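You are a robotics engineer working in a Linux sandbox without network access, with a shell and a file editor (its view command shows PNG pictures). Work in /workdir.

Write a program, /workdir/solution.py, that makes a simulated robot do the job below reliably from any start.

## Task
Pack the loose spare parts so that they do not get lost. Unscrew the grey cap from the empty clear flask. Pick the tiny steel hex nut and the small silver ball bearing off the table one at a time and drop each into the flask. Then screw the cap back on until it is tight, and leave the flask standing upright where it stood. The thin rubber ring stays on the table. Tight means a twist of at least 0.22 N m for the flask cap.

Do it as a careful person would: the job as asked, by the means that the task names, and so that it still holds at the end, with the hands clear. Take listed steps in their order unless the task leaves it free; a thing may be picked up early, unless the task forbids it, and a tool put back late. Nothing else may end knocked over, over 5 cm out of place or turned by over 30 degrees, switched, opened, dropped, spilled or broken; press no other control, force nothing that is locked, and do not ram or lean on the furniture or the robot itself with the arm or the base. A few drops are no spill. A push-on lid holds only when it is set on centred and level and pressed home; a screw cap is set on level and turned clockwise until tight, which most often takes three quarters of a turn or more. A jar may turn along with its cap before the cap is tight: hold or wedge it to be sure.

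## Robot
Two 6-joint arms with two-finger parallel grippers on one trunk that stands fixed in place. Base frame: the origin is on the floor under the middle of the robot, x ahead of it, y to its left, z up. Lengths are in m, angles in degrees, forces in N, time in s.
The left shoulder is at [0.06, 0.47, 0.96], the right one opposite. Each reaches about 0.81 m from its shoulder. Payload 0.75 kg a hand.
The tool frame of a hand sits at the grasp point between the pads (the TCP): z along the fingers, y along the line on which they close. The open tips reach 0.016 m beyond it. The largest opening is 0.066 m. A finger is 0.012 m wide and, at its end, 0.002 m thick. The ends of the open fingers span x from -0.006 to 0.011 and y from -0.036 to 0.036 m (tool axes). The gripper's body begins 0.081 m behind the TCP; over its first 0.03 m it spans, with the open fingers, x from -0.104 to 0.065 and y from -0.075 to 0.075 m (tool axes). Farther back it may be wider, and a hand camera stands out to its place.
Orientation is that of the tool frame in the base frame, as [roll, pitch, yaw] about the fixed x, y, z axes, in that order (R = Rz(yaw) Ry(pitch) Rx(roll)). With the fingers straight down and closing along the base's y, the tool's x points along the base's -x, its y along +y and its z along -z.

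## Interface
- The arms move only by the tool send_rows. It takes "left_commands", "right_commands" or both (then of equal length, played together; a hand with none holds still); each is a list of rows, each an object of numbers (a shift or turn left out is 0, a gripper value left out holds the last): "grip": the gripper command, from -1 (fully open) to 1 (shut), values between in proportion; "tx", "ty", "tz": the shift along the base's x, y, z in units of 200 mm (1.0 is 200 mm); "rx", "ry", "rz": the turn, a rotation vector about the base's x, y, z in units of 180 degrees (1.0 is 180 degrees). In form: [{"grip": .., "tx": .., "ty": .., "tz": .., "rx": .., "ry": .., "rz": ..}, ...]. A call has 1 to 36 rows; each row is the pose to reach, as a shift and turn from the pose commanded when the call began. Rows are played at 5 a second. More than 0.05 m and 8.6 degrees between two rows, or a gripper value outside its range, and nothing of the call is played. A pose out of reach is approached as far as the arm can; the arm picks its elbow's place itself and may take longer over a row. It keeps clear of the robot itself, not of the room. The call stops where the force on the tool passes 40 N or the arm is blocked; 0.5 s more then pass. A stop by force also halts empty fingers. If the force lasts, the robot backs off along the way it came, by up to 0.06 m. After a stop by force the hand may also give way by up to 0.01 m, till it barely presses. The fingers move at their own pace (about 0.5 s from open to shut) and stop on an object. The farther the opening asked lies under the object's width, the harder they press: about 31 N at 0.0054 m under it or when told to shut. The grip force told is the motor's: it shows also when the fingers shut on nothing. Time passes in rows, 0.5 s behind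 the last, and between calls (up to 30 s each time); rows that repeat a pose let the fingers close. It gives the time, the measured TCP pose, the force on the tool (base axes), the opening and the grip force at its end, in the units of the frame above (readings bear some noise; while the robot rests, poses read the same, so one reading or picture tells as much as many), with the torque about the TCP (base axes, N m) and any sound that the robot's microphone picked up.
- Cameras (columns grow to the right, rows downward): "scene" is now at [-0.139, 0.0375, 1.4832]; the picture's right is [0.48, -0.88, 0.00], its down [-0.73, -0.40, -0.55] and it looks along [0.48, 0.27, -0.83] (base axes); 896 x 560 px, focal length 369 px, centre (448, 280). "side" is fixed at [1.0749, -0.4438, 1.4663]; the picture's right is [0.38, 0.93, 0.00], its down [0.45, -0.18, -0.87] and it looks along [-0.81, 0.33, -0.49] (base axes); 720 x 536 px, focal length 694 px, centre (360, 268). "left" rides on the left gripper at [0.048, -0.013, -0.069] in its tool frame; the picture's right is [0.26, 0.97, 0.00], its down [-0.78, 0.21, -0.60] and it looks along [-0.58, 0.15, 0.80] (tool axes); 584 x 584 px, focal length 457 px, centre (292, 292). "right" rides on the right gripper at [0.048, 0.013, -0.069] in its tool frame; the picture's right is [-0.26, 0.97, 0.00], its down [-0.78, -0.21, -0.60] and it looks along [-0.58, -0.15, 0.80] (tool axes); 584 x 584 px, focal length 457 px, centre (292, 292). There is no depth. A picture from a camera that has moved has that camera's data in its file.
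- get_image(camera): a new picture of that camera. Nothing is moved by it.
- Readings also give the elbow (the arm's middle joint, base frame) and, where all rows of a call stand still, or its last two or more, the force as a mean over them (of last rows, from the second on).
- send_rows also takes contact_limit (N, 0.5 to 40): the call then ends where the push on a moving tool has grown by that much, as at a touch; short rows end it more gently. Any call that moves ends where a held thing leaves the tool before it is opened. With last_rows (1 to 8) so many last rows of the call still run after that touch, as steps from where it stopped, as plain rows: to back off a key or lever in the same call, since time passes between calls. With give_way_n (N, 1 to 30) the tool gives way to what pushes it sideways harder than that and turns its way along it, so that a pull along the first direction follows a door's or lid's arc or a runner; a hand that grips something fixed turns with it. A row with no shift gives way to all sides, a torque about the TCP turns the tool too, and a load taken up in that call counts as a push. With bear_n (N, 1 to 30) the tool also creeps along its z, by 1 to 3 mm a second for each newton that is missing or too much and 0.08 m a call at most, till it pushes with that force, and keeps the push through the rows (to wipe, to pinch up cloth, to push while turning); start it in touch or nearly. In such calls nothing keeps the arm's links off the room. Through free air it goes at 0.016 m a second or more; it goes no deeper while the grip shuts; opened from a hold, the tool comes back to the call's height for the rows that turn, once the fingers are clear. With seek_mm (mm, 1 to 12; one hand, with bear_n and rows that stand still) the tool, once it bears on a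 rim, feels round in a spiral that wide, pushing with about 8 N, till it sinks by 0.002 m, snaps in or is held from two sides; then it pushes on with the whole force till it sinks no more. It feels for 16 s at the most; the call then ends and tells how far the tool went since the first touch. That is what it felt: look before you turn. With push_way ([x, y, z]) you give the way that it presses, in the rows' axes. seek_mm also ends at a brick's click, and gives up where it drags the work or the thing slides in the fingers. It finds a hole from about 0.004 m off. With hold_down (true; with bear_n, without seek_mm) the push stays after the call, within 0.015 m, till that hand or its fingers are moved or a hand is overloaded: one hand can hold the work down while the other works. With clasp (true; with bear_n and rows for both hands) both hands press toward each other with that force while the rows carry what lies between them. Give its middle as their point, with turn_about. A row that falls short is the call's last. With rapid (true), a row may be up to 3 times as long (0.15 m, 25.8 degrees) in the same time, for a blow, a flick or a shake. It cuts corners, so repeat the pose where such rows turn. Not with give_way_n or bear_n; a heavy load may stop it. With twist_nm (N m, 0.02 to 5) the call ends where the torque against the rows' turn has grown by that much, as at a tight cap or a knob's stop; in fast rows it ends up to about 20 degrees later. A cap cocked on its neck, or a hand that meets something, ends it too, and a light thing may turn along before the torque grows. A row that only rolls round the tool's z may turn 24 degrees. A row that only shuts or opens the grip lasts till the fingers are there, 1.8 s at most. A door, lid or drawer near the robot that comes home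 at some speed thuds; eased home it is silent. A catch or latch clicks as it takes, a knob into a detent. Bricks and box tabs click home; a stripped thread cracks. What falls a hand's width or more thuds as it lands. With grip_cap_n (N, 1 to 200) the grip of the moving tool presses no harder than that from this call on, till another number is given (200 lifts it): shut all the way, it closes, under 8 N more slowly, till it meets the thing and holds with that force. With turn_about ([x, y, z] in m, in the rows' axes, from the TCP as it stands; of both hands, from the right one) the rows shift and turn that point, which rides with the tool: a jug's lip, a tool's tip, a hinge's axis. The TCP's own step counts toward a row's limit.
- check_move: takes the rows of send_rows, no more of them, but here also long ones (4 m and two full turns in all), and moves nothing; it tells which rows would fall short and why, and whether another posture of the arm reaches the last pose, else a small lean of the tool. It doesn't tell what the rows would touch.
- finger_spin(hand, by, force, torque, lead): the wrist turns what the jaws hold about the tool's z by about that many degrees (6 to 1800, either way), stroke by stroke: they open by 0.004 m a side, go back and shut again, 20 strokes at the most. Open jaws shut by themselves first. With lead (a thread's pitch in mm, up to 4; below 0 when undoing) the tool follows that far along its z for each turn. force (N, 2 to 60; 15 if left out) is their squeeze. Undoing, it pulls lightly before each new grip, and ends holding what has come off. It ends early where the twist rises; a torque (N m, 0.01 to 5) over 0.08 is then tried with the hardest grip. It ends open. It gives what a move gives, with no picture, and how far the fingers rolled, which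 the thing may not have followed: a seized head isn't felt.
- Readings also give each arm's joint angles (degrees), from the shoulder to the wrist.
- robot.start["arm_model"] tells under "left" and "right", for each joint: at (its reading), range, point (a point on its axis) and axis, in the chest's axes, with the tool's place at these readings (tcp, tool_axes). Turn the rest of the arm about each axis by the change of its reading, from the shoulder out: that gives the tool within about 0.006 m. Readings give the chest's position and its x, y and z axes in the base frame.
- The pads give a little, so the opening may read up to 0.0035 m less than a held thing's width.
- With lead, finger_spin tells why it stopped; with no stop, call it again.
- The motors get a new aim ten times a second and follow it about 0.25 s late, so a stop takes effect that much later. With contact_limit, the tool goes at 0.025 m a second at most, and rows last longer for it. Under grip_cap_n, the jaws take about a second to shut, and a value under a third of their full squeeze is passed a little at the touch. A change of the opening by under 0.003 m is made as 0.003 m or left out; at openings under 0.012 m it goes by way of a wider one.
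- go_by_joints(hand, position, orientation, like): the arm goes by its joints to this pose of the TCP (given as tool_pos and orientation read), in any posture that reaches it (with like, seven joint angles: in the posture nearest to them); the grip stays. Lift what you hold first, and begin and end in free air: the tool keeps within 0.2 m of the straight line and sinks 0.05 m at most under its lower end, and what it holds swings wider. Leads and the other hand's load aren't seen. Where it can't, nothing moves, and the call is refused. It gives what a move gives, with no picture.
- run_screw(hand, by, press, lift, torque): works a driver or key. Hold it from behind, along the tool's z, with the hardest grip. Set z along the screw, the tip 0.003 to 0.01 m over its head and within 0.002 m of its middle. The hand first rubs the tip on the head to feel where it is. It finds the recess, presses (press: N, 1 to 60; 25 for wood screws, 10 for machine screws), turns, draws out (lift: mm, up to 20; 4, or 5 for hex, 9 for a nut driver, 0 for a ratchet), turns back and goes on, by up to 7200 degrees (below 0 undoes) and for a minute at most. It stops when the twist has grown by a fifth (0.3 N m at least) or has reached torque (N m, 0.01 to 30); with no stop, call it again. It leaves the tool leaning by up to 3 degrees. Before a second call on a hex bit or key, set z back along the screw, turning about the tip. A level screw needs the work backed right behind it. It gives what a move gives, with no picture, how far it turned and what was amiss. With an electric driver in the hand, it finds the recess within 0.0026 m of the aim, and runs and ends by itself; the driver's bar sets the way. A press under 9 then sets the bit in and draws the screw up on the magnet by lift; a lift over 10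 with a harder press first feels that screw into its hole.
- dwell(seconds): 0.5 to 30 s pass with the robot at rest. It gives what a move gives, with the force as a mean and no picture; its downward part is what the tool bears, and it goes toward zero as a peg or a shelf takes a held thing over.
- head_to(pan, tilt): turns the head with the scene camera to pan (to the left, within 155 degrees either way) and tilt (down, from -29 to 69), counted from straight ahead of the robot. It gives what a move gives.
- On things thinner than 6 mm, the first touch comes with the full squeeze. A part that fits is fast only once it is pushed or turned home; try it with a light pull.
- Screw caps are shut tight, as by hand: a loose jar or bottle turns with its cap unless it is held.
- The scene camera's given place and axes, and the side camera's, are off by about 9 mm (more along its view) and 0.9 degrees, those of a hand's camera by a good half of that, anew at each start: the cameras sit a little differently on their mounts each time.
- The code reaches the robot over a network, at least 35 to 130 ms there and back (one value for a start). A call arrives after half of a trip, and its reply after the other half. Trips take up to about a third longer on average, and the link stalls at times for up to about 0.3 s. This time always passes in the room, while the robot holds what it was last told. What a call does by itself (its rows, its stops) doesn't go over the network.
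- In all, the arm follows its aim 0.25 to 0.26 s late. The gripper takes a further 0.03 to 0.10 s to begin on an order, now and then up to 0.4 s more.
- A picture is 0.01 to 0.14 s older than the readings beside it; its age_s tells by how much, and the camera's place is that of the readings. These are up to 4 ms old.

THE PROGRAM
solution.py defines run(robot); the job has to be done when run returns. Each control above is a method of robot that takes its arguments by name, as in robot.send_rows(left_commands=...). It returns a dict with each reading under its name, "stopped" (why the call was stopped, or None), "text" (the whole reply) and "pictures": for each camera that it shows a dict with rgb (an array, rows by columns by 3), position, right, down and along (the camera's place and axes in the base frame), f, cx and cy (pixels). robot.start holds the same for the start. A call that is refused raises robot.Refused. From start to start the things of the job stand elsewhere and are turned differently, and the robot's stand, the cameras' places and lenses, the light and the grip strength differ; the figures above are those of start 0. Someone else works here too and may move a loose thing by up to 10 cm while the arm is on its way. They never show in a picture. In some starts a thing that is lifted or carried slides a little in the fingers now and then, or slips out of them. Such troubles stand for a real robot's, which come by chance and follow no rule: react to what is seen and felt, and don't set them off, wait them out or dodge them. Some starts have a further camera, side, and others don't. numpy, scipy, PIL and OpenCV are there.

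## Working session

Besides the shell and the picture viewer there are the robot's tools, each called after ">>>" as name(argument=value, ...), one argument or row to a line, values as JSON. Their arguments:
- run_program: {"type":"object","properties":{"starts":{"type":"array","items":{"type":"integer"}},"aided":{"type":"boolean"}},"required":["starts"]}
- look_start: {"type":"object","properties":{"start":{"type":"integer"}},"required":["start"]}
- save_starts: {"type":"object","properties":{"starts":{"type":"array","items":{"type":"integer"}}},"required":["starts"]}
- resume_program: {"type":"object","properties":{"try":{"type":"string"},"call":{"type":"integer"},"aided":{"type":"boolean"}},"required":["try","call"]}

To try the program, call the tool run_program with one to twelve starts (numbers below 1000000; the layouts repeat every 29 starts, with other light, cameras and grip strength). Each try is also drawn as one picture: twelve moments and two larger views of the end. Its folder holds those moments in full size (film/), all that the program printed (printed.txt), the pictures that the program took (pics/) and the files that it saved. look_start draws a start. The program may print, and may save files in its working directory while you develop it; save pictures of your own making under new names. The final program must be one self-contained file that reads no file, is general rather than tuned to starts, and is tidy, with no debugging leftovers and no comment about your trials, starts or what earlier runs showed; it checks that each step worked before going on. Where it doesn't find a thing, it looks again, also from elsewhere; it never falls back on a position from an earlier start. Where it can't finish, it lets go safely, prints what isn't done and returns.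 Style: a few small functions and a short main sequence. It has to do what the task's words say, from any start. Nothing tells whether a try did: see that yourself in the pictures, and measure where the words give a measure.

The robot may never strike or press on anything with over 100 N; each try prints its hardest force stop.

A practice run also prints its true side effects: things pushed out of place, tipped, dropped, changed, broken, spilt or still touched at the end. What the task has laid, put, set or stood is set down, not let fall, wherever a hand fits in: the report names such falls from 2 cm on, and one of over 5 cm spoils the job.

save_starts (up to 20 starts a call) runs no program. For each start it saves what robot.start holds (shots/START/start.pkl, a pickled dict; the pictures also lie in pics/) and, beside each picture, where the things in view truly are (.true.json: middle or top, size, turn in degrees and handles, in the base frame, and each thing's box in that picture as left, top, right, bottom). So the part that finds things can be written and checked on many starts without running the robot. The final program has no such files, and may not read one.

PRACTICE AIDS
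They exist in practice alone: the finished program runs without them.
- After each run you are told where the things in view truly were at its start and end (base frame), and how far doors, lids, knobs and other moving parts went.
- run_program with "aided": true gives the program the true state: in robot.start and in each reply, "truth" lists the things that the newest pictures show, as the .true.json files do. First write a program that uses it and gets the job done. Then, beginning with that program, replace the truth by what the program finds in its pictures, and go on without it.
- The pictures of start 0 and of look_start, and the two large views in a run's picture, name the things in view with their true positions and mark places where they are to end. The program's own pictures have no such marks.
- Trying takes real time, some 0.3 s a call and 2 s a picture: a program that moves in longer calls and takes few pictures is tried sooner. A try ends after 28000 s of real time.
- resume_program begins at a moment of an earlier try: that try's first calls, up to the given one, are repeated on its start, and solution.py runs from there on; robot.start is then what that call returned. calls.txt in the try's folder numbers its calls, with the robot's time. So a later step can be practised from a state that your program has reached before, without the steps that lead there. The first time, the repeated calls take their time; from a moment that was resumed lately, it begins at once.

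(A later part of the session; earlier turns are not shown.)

View /workdir/v/a.png

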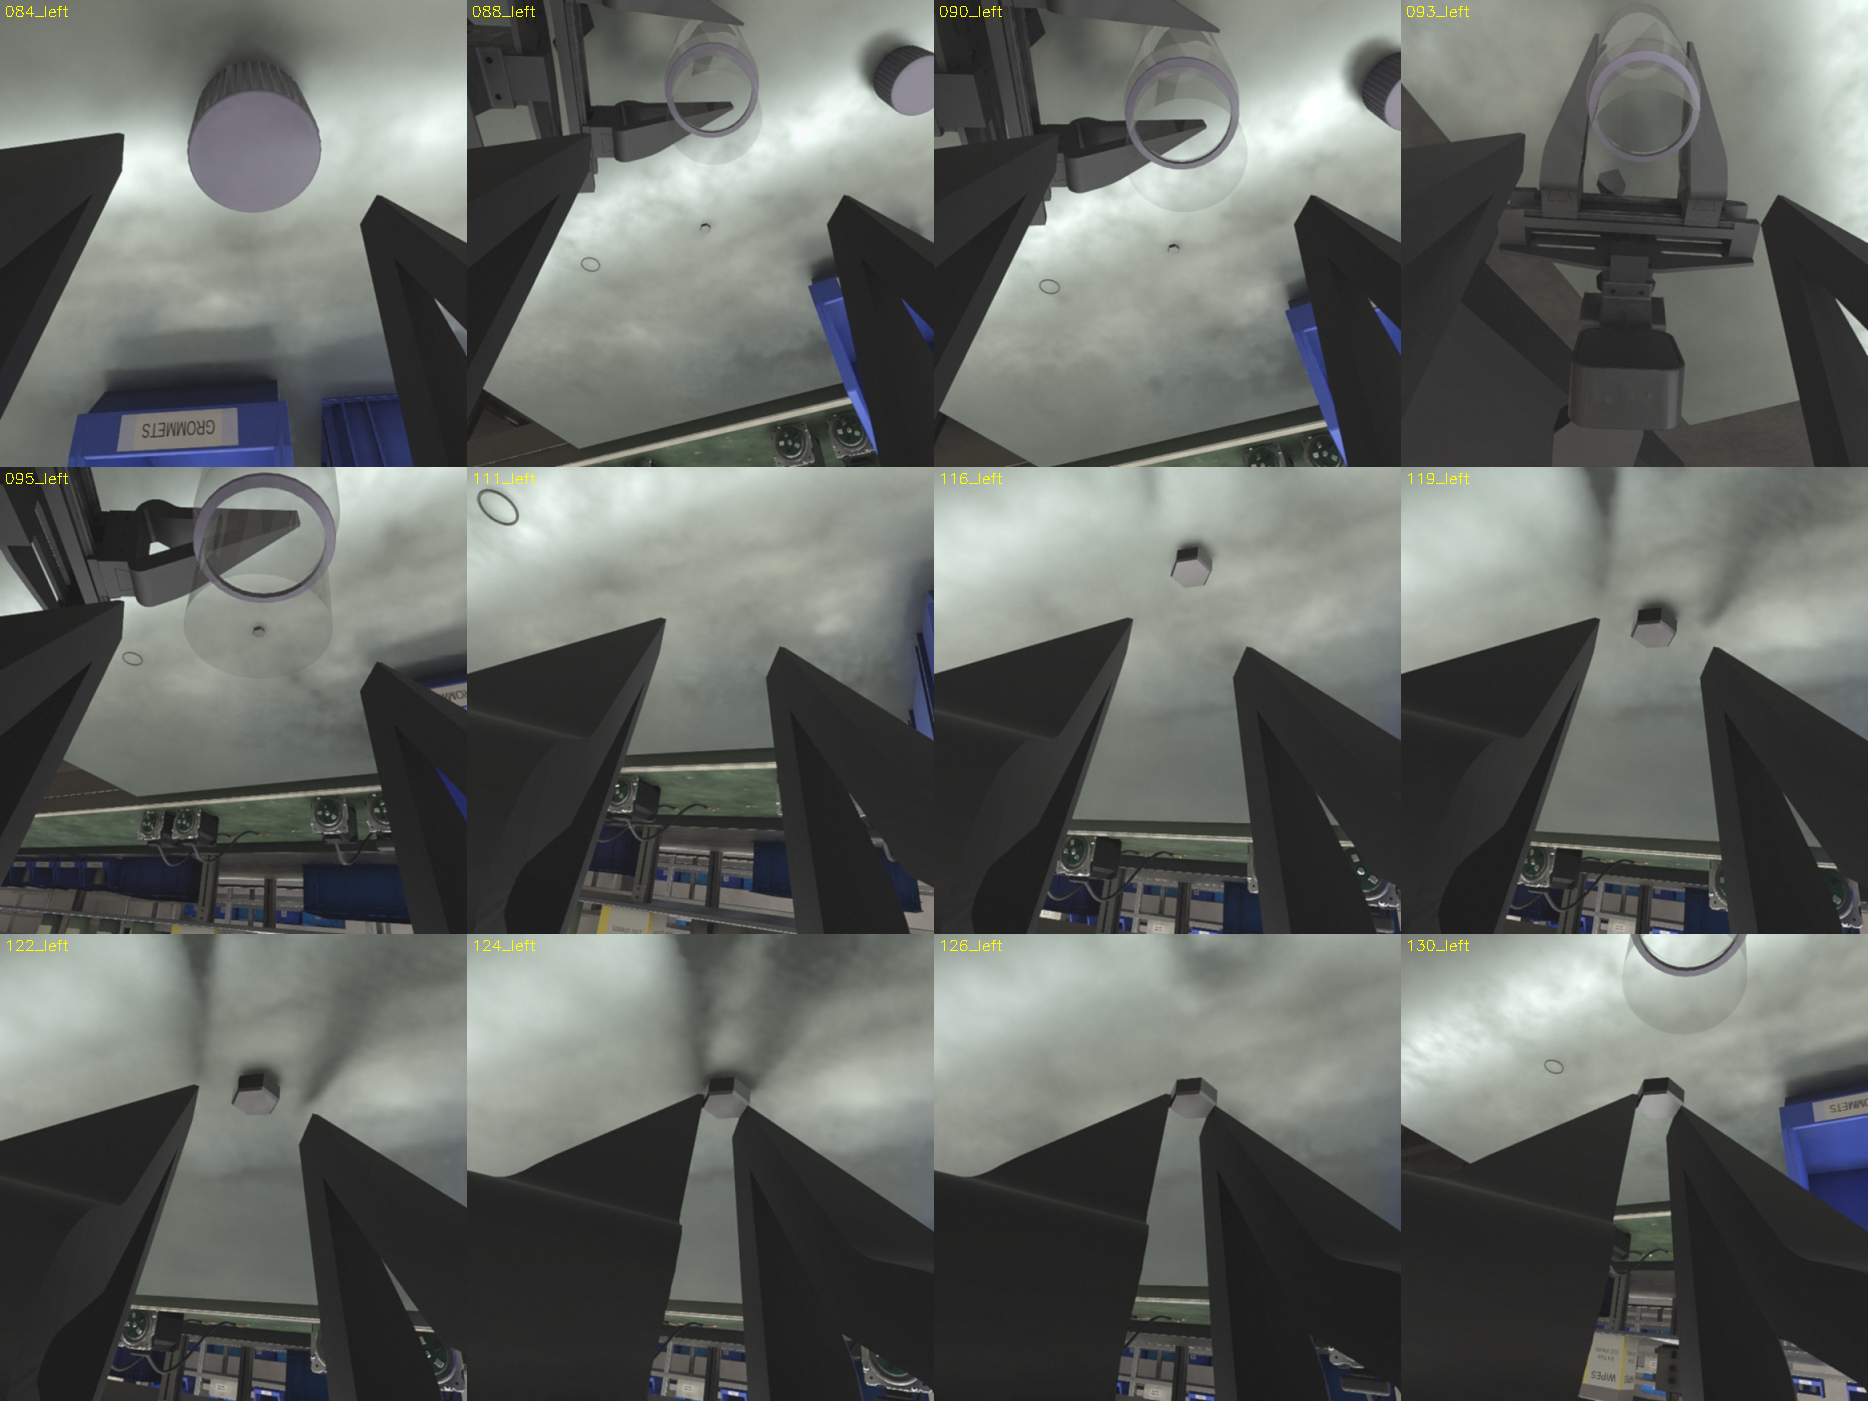

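View /workdir/v/b.png

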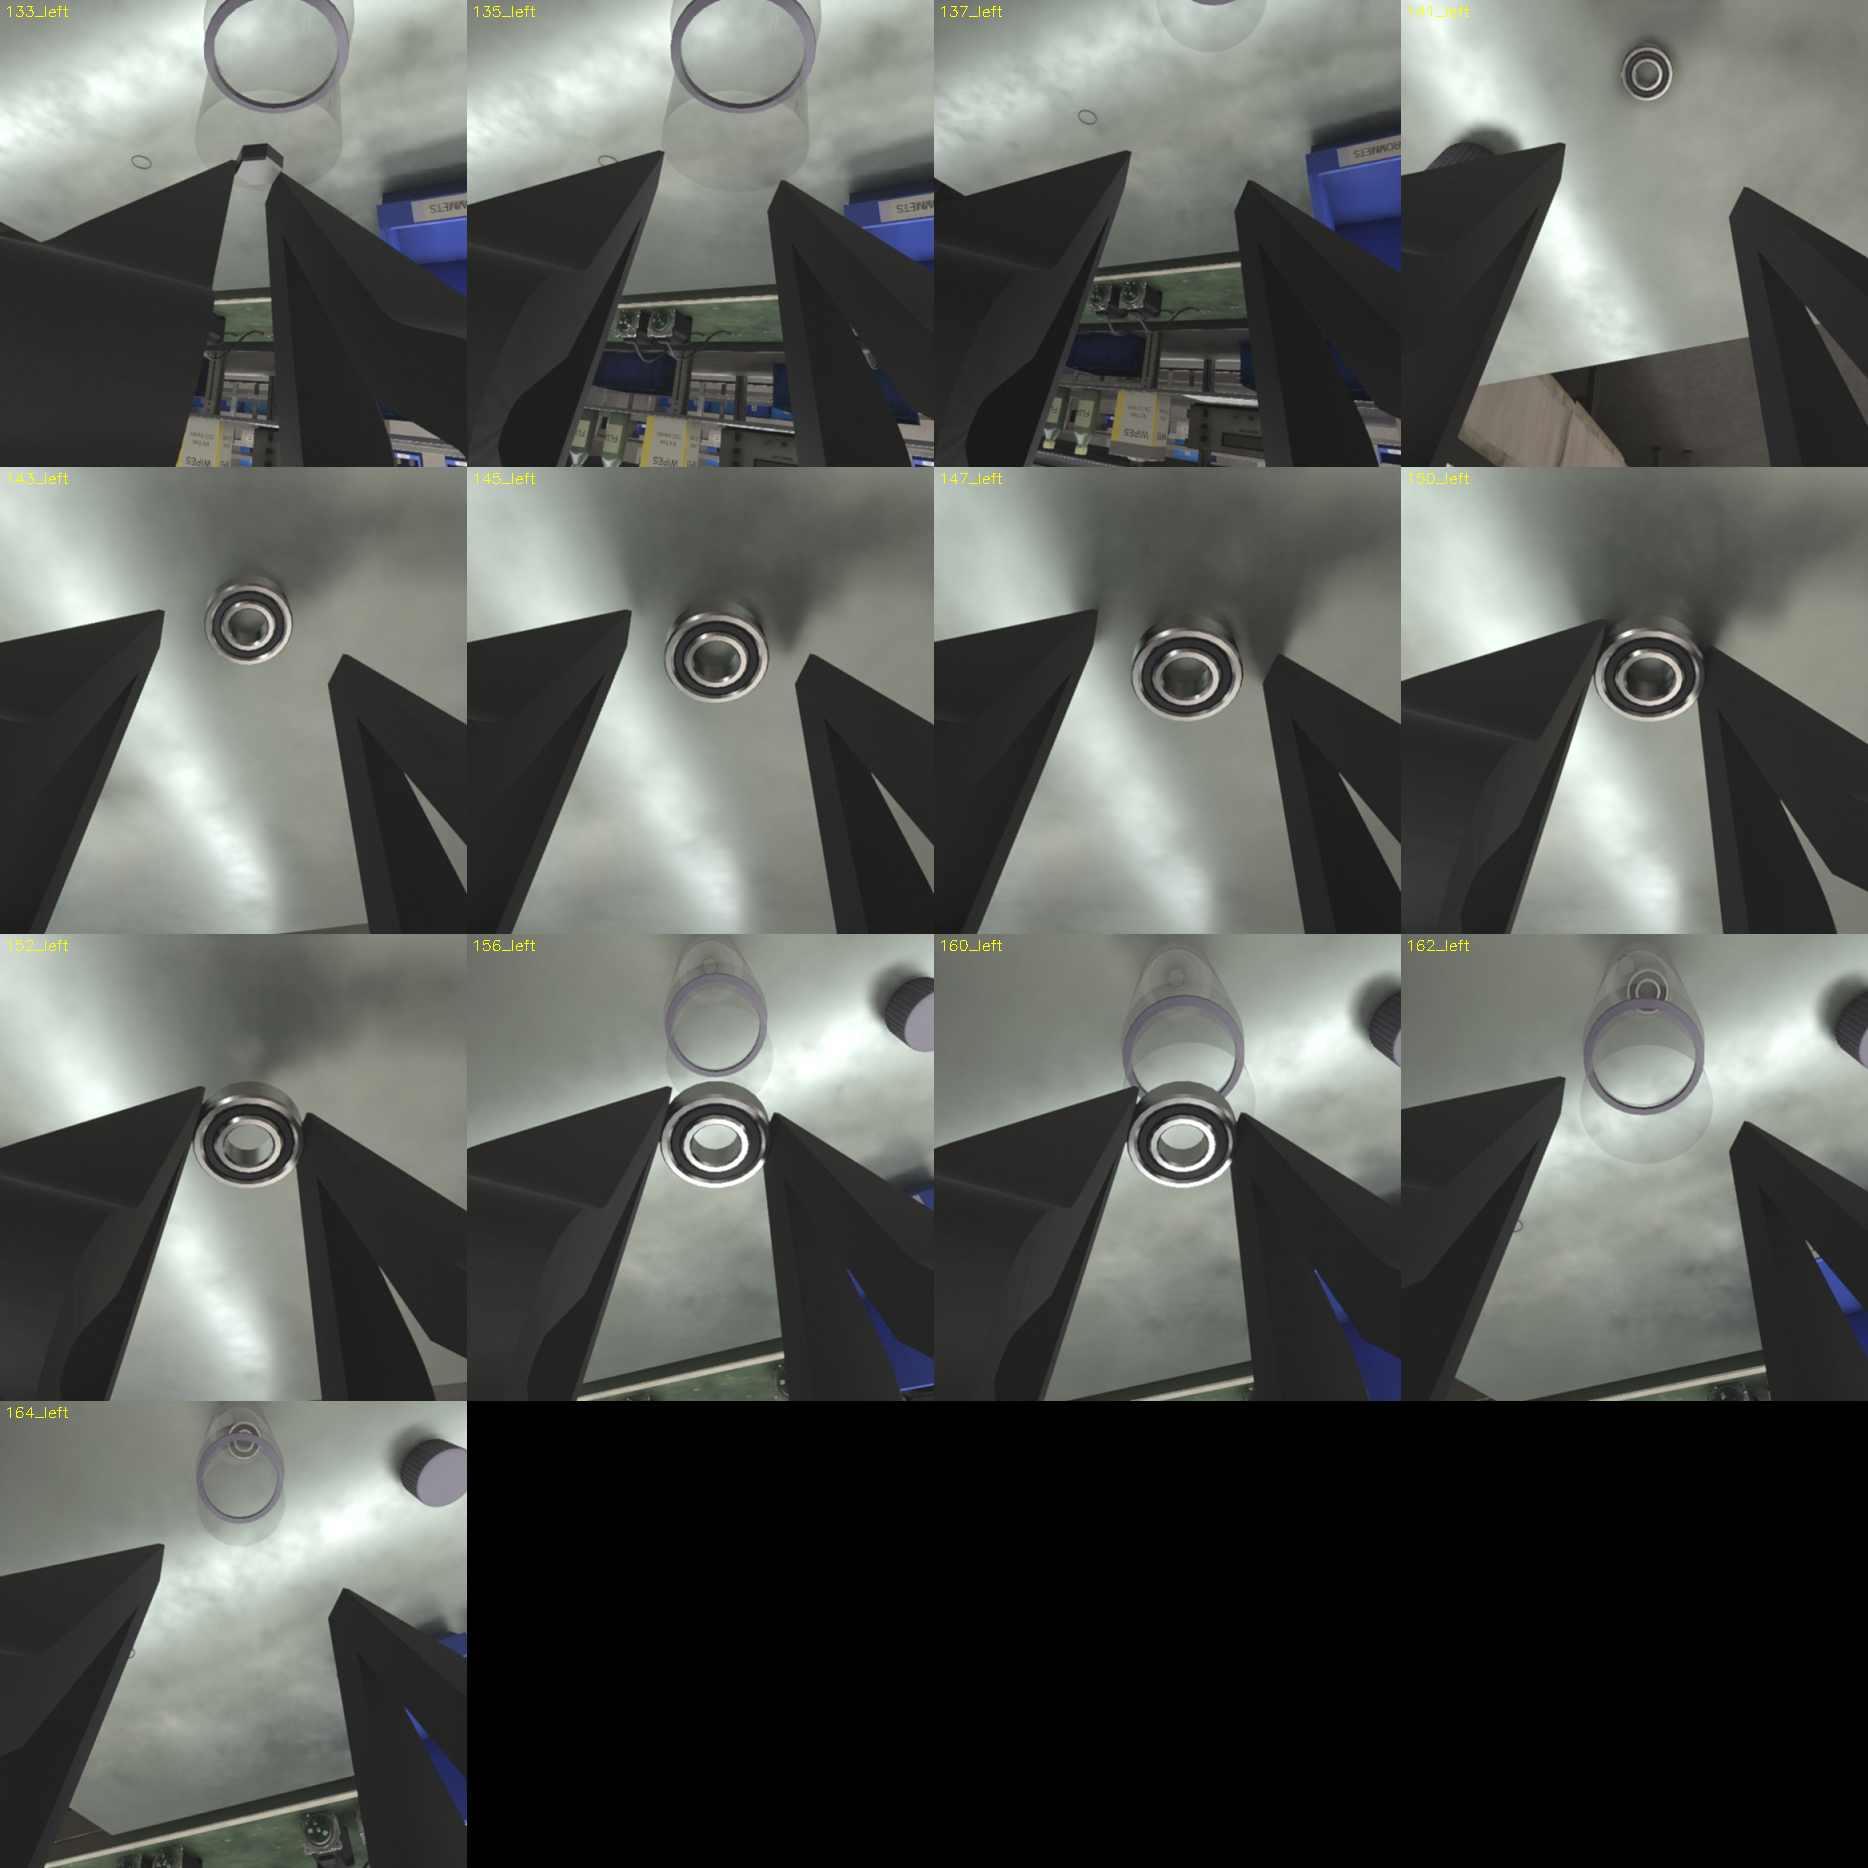

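```bash
cd /workdir; ls; ls dev runs; cat dev/motion.py
```

```text
an1.py
dev
m.py
pics
runs
shots
solution.py
start0
v
dev:
__pycache__
ba.py
ba2.py
ba3.py
chk.py
crops.py
fr.py
fr2.py
kin.py
motion.py
tracks.py
util.py

runs:
003_start0
004_start0
004_start6
005_start0
006_start0
007_start0
008_start0
import itertools
import numpy as np
import cv2
from scipy.spatial.transform import Rotation

UP = np.array([0.0, 0.0, 1.0])
SIDES = ("left", "right")
JOINTS = [0, 1, 3, 4, 5, 6]      # the third entry of a joint reading is a dummy
FULL_OPEN = 0.066


class Trouble(Exception):
    """A step cannot be finished."""


def unit(v):
    return np.asarray(v, float) / np.linalg.norm(v)


def turn(vector):
    """Rotation matrix of a rotation vector."""
    return cv2.Rodrigues(np.asarray(vector, float))[0]


def turn_vector(matrix):
    return Rotation.from_matrix(matrix).as_rotvec()


def tool_axes(heading, lean=0.0, spin=0.0):
    """Fingers down and leaning toward the heading, then spun about their own axis."""
    return turn(UP * heading) @ turn([0, np.pi - lean, 0]) @ turn(UP * spin)


class Arm:
    """Kinematics and motion of one arm. Poses are true ones: readings plus calibrated errors."""

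    def __init__(self, rig, side):
        model, chest = rig.robot.start["arm_model"][side], np.array(rig.robot.start["chest position"])
        self.rig, self.side = rig, side
        self.at = np.radians(model["at"])[JOINTS]
        self.axes = np.array([unit(model["axis"][j]) for j in JOINTS])
        self.points = np.array(model["point"])[JOINTS] + chest
        self.limits = np.radians(model["range"])[JOINTS].T
        self.tcp = np.array(model["tcp"]) + chest
        self.frame = Rotation.from_matrix(np.transpose(model["tool_axes"])).as_matrix()
        self.shoulder = self.points[1]
        self.errors = np.zeros(15)   # joint offsets (6), sag (3), camera shift (3) and turn (3)
        self.lead = np.zeros(6)      # how far the command stands ahead of each joint

    def chain(self, q):
        """Tool pose for these joint angles, with the joints' axes and points."""
        rot, shift, axes, points = np.eye(3), np.zeros(3), [], []
        for axis, point, angle in zip(self.axes, self.points, q - self.at):
            axes.append(rot @ axis)
            points.append(rot @ point + shift)
            step = turn(axis * angle)
            shift, rot = shift + rot @ (point - step @ point), rot @ step
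        return rot @ self.tcp + shift, rot @ self.frame, np.array(axes), np.array(points)

    def levers(self, q):
        """Lever of the arm's weight about each joint."""
        p, _, axes, points = self.chain(q)
        return -np.cross(axes, (p + points[4]) / 2 - points)[:, 2]

    def bend(self, q, errors=None):
        """True joint angles less their readings."""
        errors = self.errors if errors is None else errors
        bend = errors[:6].copy()
        bend[[1, 2, 4]] += errors[6:9] * self.levers(q)[[1, 2, 4]]
        return bend

    def pose(self, q=None, errors=None):
        q = self.q if q is None else q
        return self.chain(q + self.bend(q, errors))[:2]

    def invert(self, p, rot, q):
        """Joint angles near q whose chain gives this pose, or None."""
        for _ in range(40):
            p0, rot0, axes, points = self.chain(q)
            miss = np.r_[p - p0, turn_vector(rot @ rot0.T)]
            if np.abs(miss).max() < 2e-5:
                return q
            jac = np.hstack([np.cross(axes, p0 - points), axes]).T
            step = np.linalg.solve(jac.T @ jac + 1e-5 * np.eye(6), jac.T @ miss)
            q = np.clip(q + step * min(1, 0.3 / np.abs(step).max()), self.limits[0] - 0.1, self.limits[1] + 0.1)
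        return None

    def solve(self, p, rot, seed=None):
        """Joint readings at which the tool truly has this pose, or None if it is out of easy reach."""
        seed = self.q if seed is None else seed
        true = self.invert(np.asarray(p, float), rot, seed + self.bend(seed))
        if true is None:
            return None
        q = true - self.bend(true)
        easy = np.all(q > self.limits[0] + 0.05) and np.all(q < self.limits[1] - 0.05) and q[2] > 0.5
        return q if easy else None

    def read(self, reply):
        rough = np.radians(reply[self.side + "_joint angles"])[JOINTS]
        rot = Rotation.from_euler("xyz", reply[self.side + "_orientation"], degrees=True).as_matrix()
        fine = self.invert(np.array(reply[self.side + "_tool_pos"]), rot, rough)
        self.q = fine if fine is not None and np.abs(fine - rough).max() < 0.004 else rough
        self.width = reply[self.side + "_grip_width"]
        self.force = np.array(reply[self.side + "_wrist_force"])
        self.twist = float(np.dot(reply[self.side + "_wrist_torque"], rot[:, 2]))

    def friction(self, q):
        """How far the command leads each joint while it slides."""
        return np.radians([0.15, 0.25 + 1.7 * abs(self.levers(q)[1]), 0.35, 0.13, 0.22, 0.13])

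    def aim(self, q):
        """The command that carries the arm's weight at q."""
        return q - np.radians([0, 2.8, 1.5, 0, 0, 0]) * self.levers(q)

    def follow(self, path, grip=None, rest=1, **options):
        """Plays joint readings as rows, leading each joint by its friction."""
        lead, last, aims = self.lead, self.q, []
        p0, rot0 = self.chain(self.aim(self.q) + lead)[:2]
        for q in path:
            way = np.sign(q - last) * (np.abs(q - last) > 5e-4)
            lead = np.where(way == 0, lead, way * np.maximum(self.friction(q), way * lead))
            aims.append(self.aim(q) + lead)
            last = q
        rows = []
        for aim in aims + aims[-1:] * rest:
            p, rot = self.chain(aim)[:2]
            row = np.r_[(p - p0) / 0.2, turn_vector(rot @ rot0.T) / np.pi]
            rows.append(dict(zip(("tx", "ty", "tz", "rx", "ry", "rz"), row.tolist())))
        if grip is not None:
            rows[0]["grip"] = 1 - 2 * min(grip, FULL_OPEN) / FULL_OPEN
        reply = self.rig.call("send_rows", **{self.side + "_commands": rows}, **options)
        stuck = self.friction(self.q) * 1.15 + np.radians(0.12)
        self.lead = np.zeros(6) if reply["stopped"] else np.clip(aims[-1] - self.aim(self.q), -stuck, stuck)
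        return reply

    def swing(self, goal, pace=1.0, **options):
        """Moves straight in joint space."""
        for count in range(1, 200):
            path = np.linspace(self.q, goal, count + 1)
            poses = [self.chain(q)[:2] for q in path]
            if all(np.linalg.norm(a[0] - b[0]) < 0.03 * pace and np.linalg.norm(turn_vector(a[1] @ b[1].T)) < 0.1 * pace
                   for a, b in zip(poses, poses[1:])):
                break
        for first in range(1, count + 1, 34):
            reply = self.follow(path[first:first + 34], **options)
        return reply

    def line(self, p, rot=None, step=0.02, **options):
        """Moves the tool along a straight line, by this step a row."""
        p0, rot0 = self.pose()
        change = turn_vector((rot0 if rot is None else rot) @ rot0.T)
        count = int(min(34, max(1, np.ceil(np.linalg.norm(p - p0) / step), np.ceil(np.linalg.norm(change) / 0.09))))
        path = [self.q]
        for part in np.arange(1, count + 1) / count:
            path.append(self.solve(p0 + part * (p - p0), turn(part * change) @ rot0, path[-1]))
            if path[-1] is None:
                raise Trouble(f"the {self.side} arm does not reach {np.round(p, 3)}")
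        return self.follow(path[1:], **options)

    def settle(self, p, rot, within=0.001, height=0.003, tries=6):
        """Corrects what friction left of a move, with as few joints as will do."""
        least = np.radians([0.06, 0.3, 0.2, 0.15, 0.35, 0.3])
        weight = np.r_[1 / within, 1 / within, 1 / height, 50, 50, 30]
        for _ in range(tries):
            p0, rot0, axes, points = self.chain(self.q + self.bend(self.q))
            miss = np.r_[p - p0, turn_vector(rot @ rot0.T)] * weight
            if max(np.hypot(*miss[:2]), abs(miss[2]), np.hypot(*miss[3:5])) < 1:
                return True
            jac = np.hstack([np.cross(axes, p0 - points), axes]).T * weight[:, None]
            options = []
            for used in itertools.product((0, 1), repeat=6):
                step = np.linalg.lstsq(jac * used, miss, rcond=None)[0]
                step = np.sign(step) * np.maximum(np.abs(step), least) * used
                scatter = np.sum((jac * least * used / 2) ** 2)
                options.append((np.sum((miss - jac @ step) ** 2) + scatter + 10 * (not any(used)), step))
            self.follow([self.q + min(options, key=lambda option: option[0])[1]], rest=0)
        return False

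    def grip(self, opening, **options):
        return self.follow([self.q], grip=opening, **options)


class Rig:
    def __init__(self, robot):
        self.robot = robot
        self.arms = {side: Arm(self, side) for side in SIDES}
        for arm in self.arms.values():
            arm.read(robot.start)

    def call(self, name, **arguments):
        reply = getattr(self.robot, name)(**arguments)
        if "left_tool_pos" in reply:
            for arm in self.arms.values():
                arm.read(reply)
        return reply
```

```bash
cd /workdir; cat dev/util.py; cat dev/ba.py; cat dev/tracks.py; cat solution.py
```

```text
import pickle, numpy as np
np.set_printoptions(precision=4,suppress=True,linewidth=200)
class Log:
    "records every call"
    def __init__(s,robot): s.r=robot; s.start=robot.start; s.Refused=robot.Refused; s.log=[('start',{},robot.start)]
    def __getattr__(s,n):
        f=getattr(s.r,n)
        def g(**k):
            o=f(**k); s.log.append((n,k,o)); return o
        return g
    def save(s): pickle.dump(s.log,open('log.pkl','wb'))
    def truth(s):
        for n,k,o in s.log[::-1]:
            if 'truth' in o: return {t['name']:t for t in o['truth']}
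def logged(main):
    def run(robot):
        robot=Log(robot)
        try: main(robot)
        finally: robot.save()
    return run
def offline_cal(rig,run):
    x=pickle.load(open(run+'/ba.pkl','rb'))[0]
    for a,y in zip(rig.arms.values(),(x[:15],x[15:30])): a.errors=np.r_[y[:6],y[12:15],y[6:12]]
def resumed(robot,run):
    if 'arm_model' not in robot.start: robot.start['arm_model']=pickle.load(open(run+'/log.pkl','rb'))[0][2]['arm_model']
import sys; sys.path.insert(0,'/workdir/dev')
from kin import *
from scipy.optimize import least_squares
np.set_printoptions(precision=2,suppress=True,linewidth=200)
def setup(run):
    V,T=pickle.load(open(run+'/tracks.pkl','rb')); st=V[0]['read']; K={s:Kin(st,s) for s in('left','right')}
    ci=np.array([i for t in T for i,_ in t]); pi=np.array([k for k,t in enumerate(T) for _ in t]); uv=np.array([x for t in T for _,x in t])
    f=np.array([v['f'] for v in V])[ci]; c=np.array([v['c'] for v in V])[ci]
    for v in V:
        if 'q' in v:
            v['mp']=v['tR'].T@(v['p']-v['tp']); v['mR']=v['tR'].T@v['R']
    return V,K,ci,pi,(uv-c)/f[:,None],f
def resid(P,R,ci,pi,xy,f,w):
    d=np.einsum('nij,nj->ni',R[ci],np.c_[xy,np.ones(len(xy))]); d/=np.linalg.norm(d,axis=1,keepdims=True)
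    M0=np.eye(3)-d[:,:,None]*d[:,None,:]; ww=w.copy()
    for it in range(2):
        M=M0*ww[:,None,None]
        A=np.zeros((pi.max()+1,3,3));b=np.zeros((pi.max()+1,3)); np.add.at(A,pi,M); np.add.at(b,pi,np.einsum('nij,nj->ni',M,P[ci]))
        X=np.linalg.solve(A+1e-9*np.eye(3),b[...,None])[...,0]
        ww=w/np.maximum(((X[pi]-P[ci])**2).sum(1),.01)
    Y=np.einsum('nji,nj->ni',R[ci],X[pi]-P[ci])
    Y/=np.linalg.norm(Y,axis=1,keepdims=True); Y*=np.sign(Y[:,2:])
    return (Y[:,:2]-xy*Y[:,2:])*f[:,None],X
def solve(fun,x,ci,pi,xy,f,prior,scales=(40,20,10,5,2,1,.7),w=None):
    w=np.ones(len(ci)) if w is None else w
    for sc in scales:
        for it in range(3):
            r,_=resid(*fun(x),ci,pi,xy,f,w); e=np.linalg.norm(r,axis=1); w=1/(1+(e/sc)**2)**2+1e-6
            g=lambda x:np.r_[(resid(*fun(x),ci,pi,xy,f,w)[0]*np.sqrt(w)[:,None]).ravel()/(.4 if sc<1 else sc**1.5),x/prior]
            r0=g(x); J=np.array([(g(x+1e-6*v)-r0)/1e-6 for v in np.eye(len(x))]).T
            H=J.T@J; d=np.linalg.solve(H,J.T@r0)
            for _ in range(8):
                if (g(x-d)**2).sum()<(r0**2).sum(): x=x-d; break
                d/=2
    r,X=resid(*fun(x),ci,pi,xy,f,w); e=np.linalg.norm(r,axis=1)
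    return x,e,w,np.sqrt(np.diag(np.linalg.inv(H)))
if __name__=='__main__':
  for run in sys.argv[1:]:
    V,K,ci,pi,xy,f=setup(run)
    fixed=[i for i,v in enumerate(V) if 'q' not in v]
    N=15
    def fun(x):
        P=[];R=[]
        for i,v in enumerate(V):
            if 'q' in v:
                y=x[:N] if v['cam']=='left' else x[N:2*N]; k=K[v['cam']]
                p,r,J,A,Pt=k.fk(v['q'],True)
                dq=y[:6].copy(); 
                dq[[1,2,4]]+=y[12:15]*np.array([-np.cross(A[j],Pt[4]*.5+p*.5-Pt[j])[2] for j in(1,2,4)])
                p,r=k.fk(v['q']+dq); P.append(p+r@(v['mp']+y[6:9])); R.append(r@rv(y[9:12])@v['mR'])
            else:
                y=x[2*N+6*fixed.index(i):][:6]; P.append(v['p']+y[:3]); R.append(rv(y[3:])@v['R'])
        return np.array(P),np.array(R)
    prior=np.r_[np.tile(np.r_[[.04]*6,[.005]*3,[.02]*3,[.03]*3],2),np.tile([.01]*3+[.02]*3,len(fixed))]
    x,e,w,sd=solve(fun,np.zeros(len(prior)),ci,pi,xy,f,prior)
    print(run,'median',np.median(e),(e<1).mean())
    for o in(0,N): print('dq',np.degrees(x[o:o+6]),'+-',np.degrees(sd[o:o+6]),'\n  t',x[o+6:o+9]*1e3,sd[o+6:o+9]*1e3,'r',np.degrees(x[o+9:o+12]),'sag deg/m',np.degrees(x[o+12:o+15]),np.degrees(sd[o+12:o+15]))
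    print(np.array([np.median(e[ci==i]) if (ci==i).any() else 0 for i in range(len(V))]))
    pickle.dump((x,w,fun(x)),open(run+'/ba.pkl','wb'))
import sys; sys.path.insert(0,'/workdir/dev')
from kin import *
import cv2
def views(run):
    L=pickle.load(open(run+'/log.pkl','rb')); st=L[0][2]; K={s:Kin(st,s) for s in('left','right')}
    V=[];last=st
    for n,a,o in L:
        if 'left_tool_pos' in o: last=o
        for c,p in o.get('pictures',{}).items():
            v=dict(cam=c,rgb=p['rgb'],p=np.array(p['position']),R=Rot.from_matrix(np.array([p['right'],p['down'],p['along']]).T).as_matrix(),f=p['f'],c=np.array([p['cx'],p['cy']]),read=last)
            if c in K:
                v['tp'],v['tR']=readpose(last,c); v['q']=K[c].ik(v['tp'],v['tR'],readq(last,c))[0]
            V.append(v)
    return V,K,L
def tracks(V):
    sift=cv2.SIFT_create(nfeatures=1500,contrastThreshold=.02)
    masks={}
    for c in('left','right'):
        G=np.array([v['rgb'].mean(2) for v in V if v['cam']==c]); masks[c]=(cv2.dilate((np.percentile(G,90,axis=0)<62).astype(np.uint8),np.ones((13,13)))==0).astype(np.uint8)
    for v in V:
        k,d=sift.detectAndCompute(cv2.cvtColor(v['rgb'],cv2.COLOR_RGB2GRAY),masks.get(v['cam']))
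        v['k']=np.array([x.pt for x in k])-.25+.5; v['d']=np.sqrt(d/d.sum(1,keepdims=True)).astype(np.float32)
    bf=cv2.BFMatcher(); par={}
    def find(a):
        while par.setdefault(a,a)!=a: a=par[a]
        return a
    for i,a in enumerate(V):
        for j,b in enumerate(V[:i]):
            m=[x for x,y in bf.knnMatch(a['d'],b['d'],k=2) if x.distance<.75*y.distance]
            if len(m)<15: continue
            ia=np.array([x.queryIdx for x in m]);ib=np.array([x.trainIdx for x in m])
            xa=(a['k'][ia]-a['c'])/a['f'];xb=(b['k'][ib]-b['c'])/b['f']
            ra=np.c_[xa,np.ones(len(m))]@a['R'].T; rb=np.c_[xb,np.ones(len(m))]@b['R'].T
            nn=np.cross(ra,unit(a['p']-b['p']+1e-9)); nn/=np.linalg.norm(nn,axis=1,keepdims=True)
            g=np.abs((nn*rb).sum(1))<.15
            if g.sum()<12: continue
            E,inl=cv2.findEssentialMat(xa[g],xb[g],np.eye(3),cv2.RANSAC,.999,.8/450)
            if inl is None or inl.sum()<12: continue
            for x,y in zip(ia[g][inl[:,0]>0],ib[g][inl[:,0]>0]): par[find((i,x))]=find((j,y))
    T={}
    for a in list(par): T.setdefault(find(a),[]).append(a)
    return [[(i,V[i]['k'][x]) for i,x in t] for t in T.values() if len(t)>=3 and len({i for i,_ in t})==len(t)]
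if __name__=='__main__':
    for run in sys.argv[1:]:
        V,K,L=views(run); T=tracks(V); print(len(V),len(T),np.bincount([i for t in T for i,_ in t]))
        for v in V: v.pop('d')
        pickle.dump((V,T),open(run+'/tracks.pkl','wb'))
import sys; sys.path.insert(0,'/workdir/dev')
from motion import *
from util import *
@logged
def run(robot):
    print('arm_model' in robot.start); resumed(robot,'/workdir/runs/007_start0')
    rig=Rig(robot); offline_cal(rig,'/workdir/runs/004_start0'); W,H=rig.arms['left'],rig.arms['right']
    OFF=np.array([-.0038,-.0015,-.002])
    def head(a,p): return np.arctan2(*(p-a.shoulder)[1::-1])
    def show(tag,a,p=None,R=None):
        p1,R1=a.pose(); print(len(robot.log)-1,tag,a.side,p1,'err mm',None if p is None else ((p1-p)*1e3).round(1),None if R is None else np.degrees(turn_vector(R1@R.T)).round(1),'w',a.width,'F',a.force,'tw %.2f'%a.twist)
    def truth(cam='side'):
        robot.get_image(camera=cam); t=robot.truth(); print('   ',[(k[-5:],v['centre'],v['yaw'],v['tilt']) for k,v in t.items() if k[-5:] in('flask','k cap','l nut','aring')])
    p,_=W.pose(); D=np.array([.52,.27,.798+.0235]); R3=tool_axes(head(W,D),0,0)
    W.swing(W.solve(np.r_[D[:2],p[2]+.01],R3,W.q*[1,1,1,1,1,0])); W.line(D+UP*.02,R3); W.settle(D+UP*.02,R3); show('over',W,D,R3)
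    W.line(D-UP*.004,R3,step=.005); show('down',W,D,R3); truth(); W.grip(.066,rest=2); W.line(D+UP*.06,R3); truth('left')
    W.line(D+UP*.22,R3)
    M=np.array([.432,.141,.974])+OFF
    for up,back,lean,spin in [(.08,.0,0,0),(.04,0,0,0),(.04,0,0,90),(.02,0,20,0)]:
        R=tool_axes(head(W,M),np.radians(lean),np.radians(spin)); W.swing(W.solve(M+UP*up,R)); show('look',W,M+UP*up,R); truth('left')
    W.line(M+[0,.1,.12],R); robot.head_to(pan=8,tilt=45); truth('scene')
    p,R=H.pose(); H.grip(.066,rest=3); truth(); H.line(p-R[:,2]*.07,R,step=.01); truth('right'); H.line(p-R[:,2]*.1+UP*.2,R); truth('scene')
    H.swing(H.solve(np.array([.3,-.3,1.1]),tool_axes(.6)))
    for name,X,lean,op in [('nut',np.array([.592,.061,.8]),25,.03),('bearing',np.array([.399,.247,.8]),0,.046)]:
        X=X+OFF; R=tool_axes(head(W,X),np.radians(lean),0 if lean else np.radians(-90)); tip=np.array([.006*(lean>0),0,.016]); P=X-R@tip
        W.swing(W.solve(np.r_[P[:2]-R[:2,2]*.3,1.06],R)); W.line(P+UP*.1-R[:,2]*.03,R,grip=op); truth('left'); W.line(P+UP*.03,R); W.settle(P+UP*.03,R); truth('left')
        W.line(P+UP*.008,R,step=.006); W.settle(P+UP*.008,R); show(name,W,P,R); truth('left')
        W.line(P-UP*.002,R,step=.004); show(name,W,P,R); truth('left')
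        W.grip(0,rest=3); show('grip',W,P,R); truth('left')
        W.line(P+UP*.03,R,step=.008); show('lift',W,P,R); truth('left')
        p=W.pose()[0]; W.line(np.r_[p[:2]-R[:2,2]*.2,1.03],R)
        R=tool_axes(head(W,M),np.radians(lean)); P=M+UP*.004-R@tip
        W.swing(W.solve(P+UP*.04,R)); truth('left'); W.line(P+UP*.01,R,step=.008); W.settle(P+UP*.005,R); show('drop',W,P,R); truth('left')
        o=W.grip(op,rest=3); print(o['text'][-200:]); truth('left'); W.line(P+UP*.07,R); truth('left')
    truth('scene'); truth()
```

```bash
cd /workdir; cat dev/kin.py m.py; ls runs/008_start0 runs/008_start0/pics shots/3 shots/3/pics; cat runs/008_start0/calls.txt | tail -70; cat shots/3/pics/*scene*true.json
```

```text
import numpy as np, pickle
from scipy.spatial.transform import Rotation as Rot
USED=[0,1,3,4,5,6]
def rv(v):
    v=np.asarray(v,float); a=np.linalg.norm(v)
    if a<1e-12: return np.eye(3)
    x,y,z=v/a; K=np.array([[0,-z,y],[z,0,-x],[-y,x,0]])
    return np.eye(3)+np.sin(a)*K+(1-np.cos(a))*K@K
def lg(R): return Rot.from_matrix(R).as_rotvec()
def unit(v): v=np.asarray(v,float); return v/np.linalg.norm(v)
class Kin:
    def __init__(s,start,side):
        m=start['arm_model'][side]; c=np.array([0,0,.96])
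        s.at=np.radians(m['at'])[USED]; s.axis=np.array([unit(m['axis'][i]) for i in USED])
        s.point=np.array(m['point'])[USED]+c; s.tcp=np.array(m['tcp'])+c
        s.R0=Rot.from_matrix(np.array(m['tool_axes']).T).as_matrix(); s.range=np.radians(m['range'])[USED]
    def fk(s,q,full=False):
        R=np.eye(3);t=np.zeros(3);A=[];P=[]
        for a,p,d in zip(s.axis,s.point,q-s.at):
            A.append(R@a);P.append(R@p+t)
            r=rv(a*d); t=t+R@(p-r@p); R=R@r
        p=R@s.tcp+t; R=R@s.R0
        if not full: return p,R
        A=np.array(A);P=np.array(P)
        return p,R,np.vstack([np.cross(A,p-P).T,A.T]),A,P
    def ik(s,p,R,q,it=60):
        q=np.array(q,float)
        for _ in range(it):
            p0,R0,J,_,_=s.fk(q,True); e=np.r_[p-p0,lg(R@R0.T)]
            if np.abs(e).max()<1e-6: break
            d=np.linalg.solve(J.T@J+1e-5*np.eye(6),J.T@e); d*=min(1,.3/np.abs(d).max())
            q=np.clip(q+d,s.range[:,0],s.range[:,1])
        return q,np.abs(e).max()<1e-4
def readpose(r,side): return np.array(r[side+'_tool_pos']),Rot.from_euler('xyz',r[side+'_orientation'],degrees=True).as_matrix()
def readq(r,side): return np.radians(r[side+'_joint angles'])[USED]
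class Log:
    "records every call"
    def __init__(s,robot): s.r=robot; s.start=robot.start; s.Refused=robot.Refused; s.log=[('start',{},robot.start)]
    def __getattr__(s,n):
        f=getattr(s.r,n)
        def g(**k):
            o=f(**k); s.log.append((n,k,o)); return o
        return g
    def save(s): pickle.dump(s.log,open('log.pkl','wb'))
import sys,cv2,numpy as np
def montage(paths,out,cols=3,scale=1.0,labels=None):
    ims=[cv2.imread(p) if isinstance(p,str) else p for p in paths]
    ims=[cv2.resize(i,None,fx=scale,fy=scale,interpolation=cv2.INTER_AREA if scale<1 else cv2.INTER_CUBIC) for i in ims]
    h=max(i.shape[0] for i in ims);w=max(i.shape[1] for i in ims)
    rows=(len(ims)+cols-1)//cols
    M=np.zeros((rows*h,cols*w,3),np.uint8)
    for k,i in enumerate(ims):
        r,c=divmod(k,cols); M[r*h:r*h+i.shape[0],c*w:c*w+i.shape[1]]=i
        l=labels[k] if labels else (paths[k].split('/')[-1][:-4] if isinstance(paths[k],str) else str(k))
        cv2.putText(M,l,(c*w+4,r*h+16),0,.5,(0,255,255),1)
    cv2.imwrite(out,M)
if __name__=='__main__':
    montage(sys.argv[4:],sys.argv[1],int(sys.argv[2]),float(sys.argv[3]))
runs/008_start0:
calls.txt
film
film.png
log.pkl
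pics
printed.txt
solution.py

runs/008_start0/pics:
081_side.json
081_side.png
084_left.json
084_left.png
088_left.json
088_left.png
090_left.json
090_left.png
093_left.json
093_left.png
095_left.json
095_left.png
099_scene.json
099_scene.png
101_side.json
101_side.png
103_right.json
103_right.png
106_scene.json
106_scene.png
111_left.json
111_left.png
116_left.json
116_left.png
119_left.json
119_left.png
122_left.json
122_left.png
124_left.json
124_left.png
126_left.json
126_left.png
130_left.json
130_left.png
133_left.json
133_left.png
135_left.json
135_left.png
137_left.json
137_left.png
141_left.json
141_left.png
143_left.json
143_left.png
145_left.json
145_left.png
147_left.json
147_left.png
150_left.json
150_left.png
152_left.json
152_left.png
156_left.json
156_left.png
160_left.json
160_left.png
162_left.json
162_left.png
164_left.json
164_left.png
165_scene.json
165_scene.png
166_side.json
166_side.png

shots/3:
pics
start.pkl

shots/3/pics:
000_left.json
000_left.png
000_left.true.json
000_right.json
000_right.png
000_right.true.json
000_scene.json
000_scene.png
000_scene.true.json
000_side.json
000_side.png
000_side.true.json
71 109.5 s get_image
72 110.7 s send_rows
73 110.7 s get_image
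74 114.7 s send_rows
75 114.8 s get_image
76 119.0 s send_rows
77 119.0 s get_image
78 121.4 s send_rows
79 122.7 s head_to
80 122.8 s get_image
81 124.4 s send_rows
82 124.4 s get_image
83 126.8 s send_rows
84 126.9 s get_image
85 129.9 s send_rows
86 129.9 s get_image
87 133.9 s send_rows
88 135.7 s send_rows
89 138.4 s send_rows
90 138.4 s get_image
91 140.2 s send_rows
92 141.1 s send_rows
93 141.9 s send_rows
94 142.7 s send_rows
95 142.7 s get_image
96 144.3 s send_rows
97 145.1 s send_rows
98 145.1 s get_image
99 146.3 s send_rows
100 146.4 s get_image
101 147.9 s send_rows
102 148.0 s get_image
103 149.6 s send_rows
104 149.7 s get_image
105 152.7 s send_rows
106 154.4 s send_rows
107 154.5 s get_image
108 156.3 s send_rows
109 157.1 s send_rows
110 157.1 s get_image
111 159.5 s send_rows
112 159.6 s get_image
113 161.2 s send_rows
114 161.2 s get_image
115 165.6 s send_rows
116 167.6 s send_rows
117 167.7 s get_image
118 169.7 s send_rows
119 169.7 s get_image
120 171.3 s send_rows
121 171.4 s get_image
122 172.8 s send_rows
123 172.8 s get_image
124 174.4 s send_rows
125 174.5 s get_image
126 176.6 s send_rows
127 176.6 s get_image
128 179.4 s send_rows
129 183.8 s send_rows
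130 183.9 s get_image
131 185.5 s send_rows
132 186.3 s send_rows
133 187.0 s send_rows
134 187.1 s get_image
135 188.7 s send_rows
136 188.8 s get_image
137 190.3 s send_rows
138 190.4 s get_image
139 190.5 s get_image
140 190.6 s get_image
{"time_s": 0.0, "things": [{"name": "water flask", "centre": [0.305, 0.009, 0.887], "size": [0.048, 0.048, 0.174], "yaw": 33.0, "tilt": 0, "foot_top_z": [0.8, 0.974], "box": [412, 225, 439, 273]}, {"name": "small ball bearing", "centre": [0.321, 0.111, 0.804], "size": [0.028, 0.028, 0.008], "yaw": -81.0, "tilt": 0, "foot_top_z": [0.8, 0.808], "box": [376, 255, 389, 267]}, {"name": "steel nut", "centre": [0.419, -0.213, 0.802], "size": [0.012, 0.01, 0.005], "yaw": 40.0, "tilt": 0, "foot_top_z": [0.8, 0.805]}, {"name": "flask cap", "centre": [0.305, 0.009, 0.959], "size": [0.044, 0.044, 0.036], "yaw": 33.0, "tilt": 0, "foot_top_z": [0.941, 0.977], "box": [411, 203, 435, 234]}, {"name": "o-ring", "centre": [0.486, -0.25, 0.801], "size": [0.022, 0.022, 0.002], "yaw": -90.0, "tilt": 0, "foot_top_z": [0.8, 0.802]}]}
```

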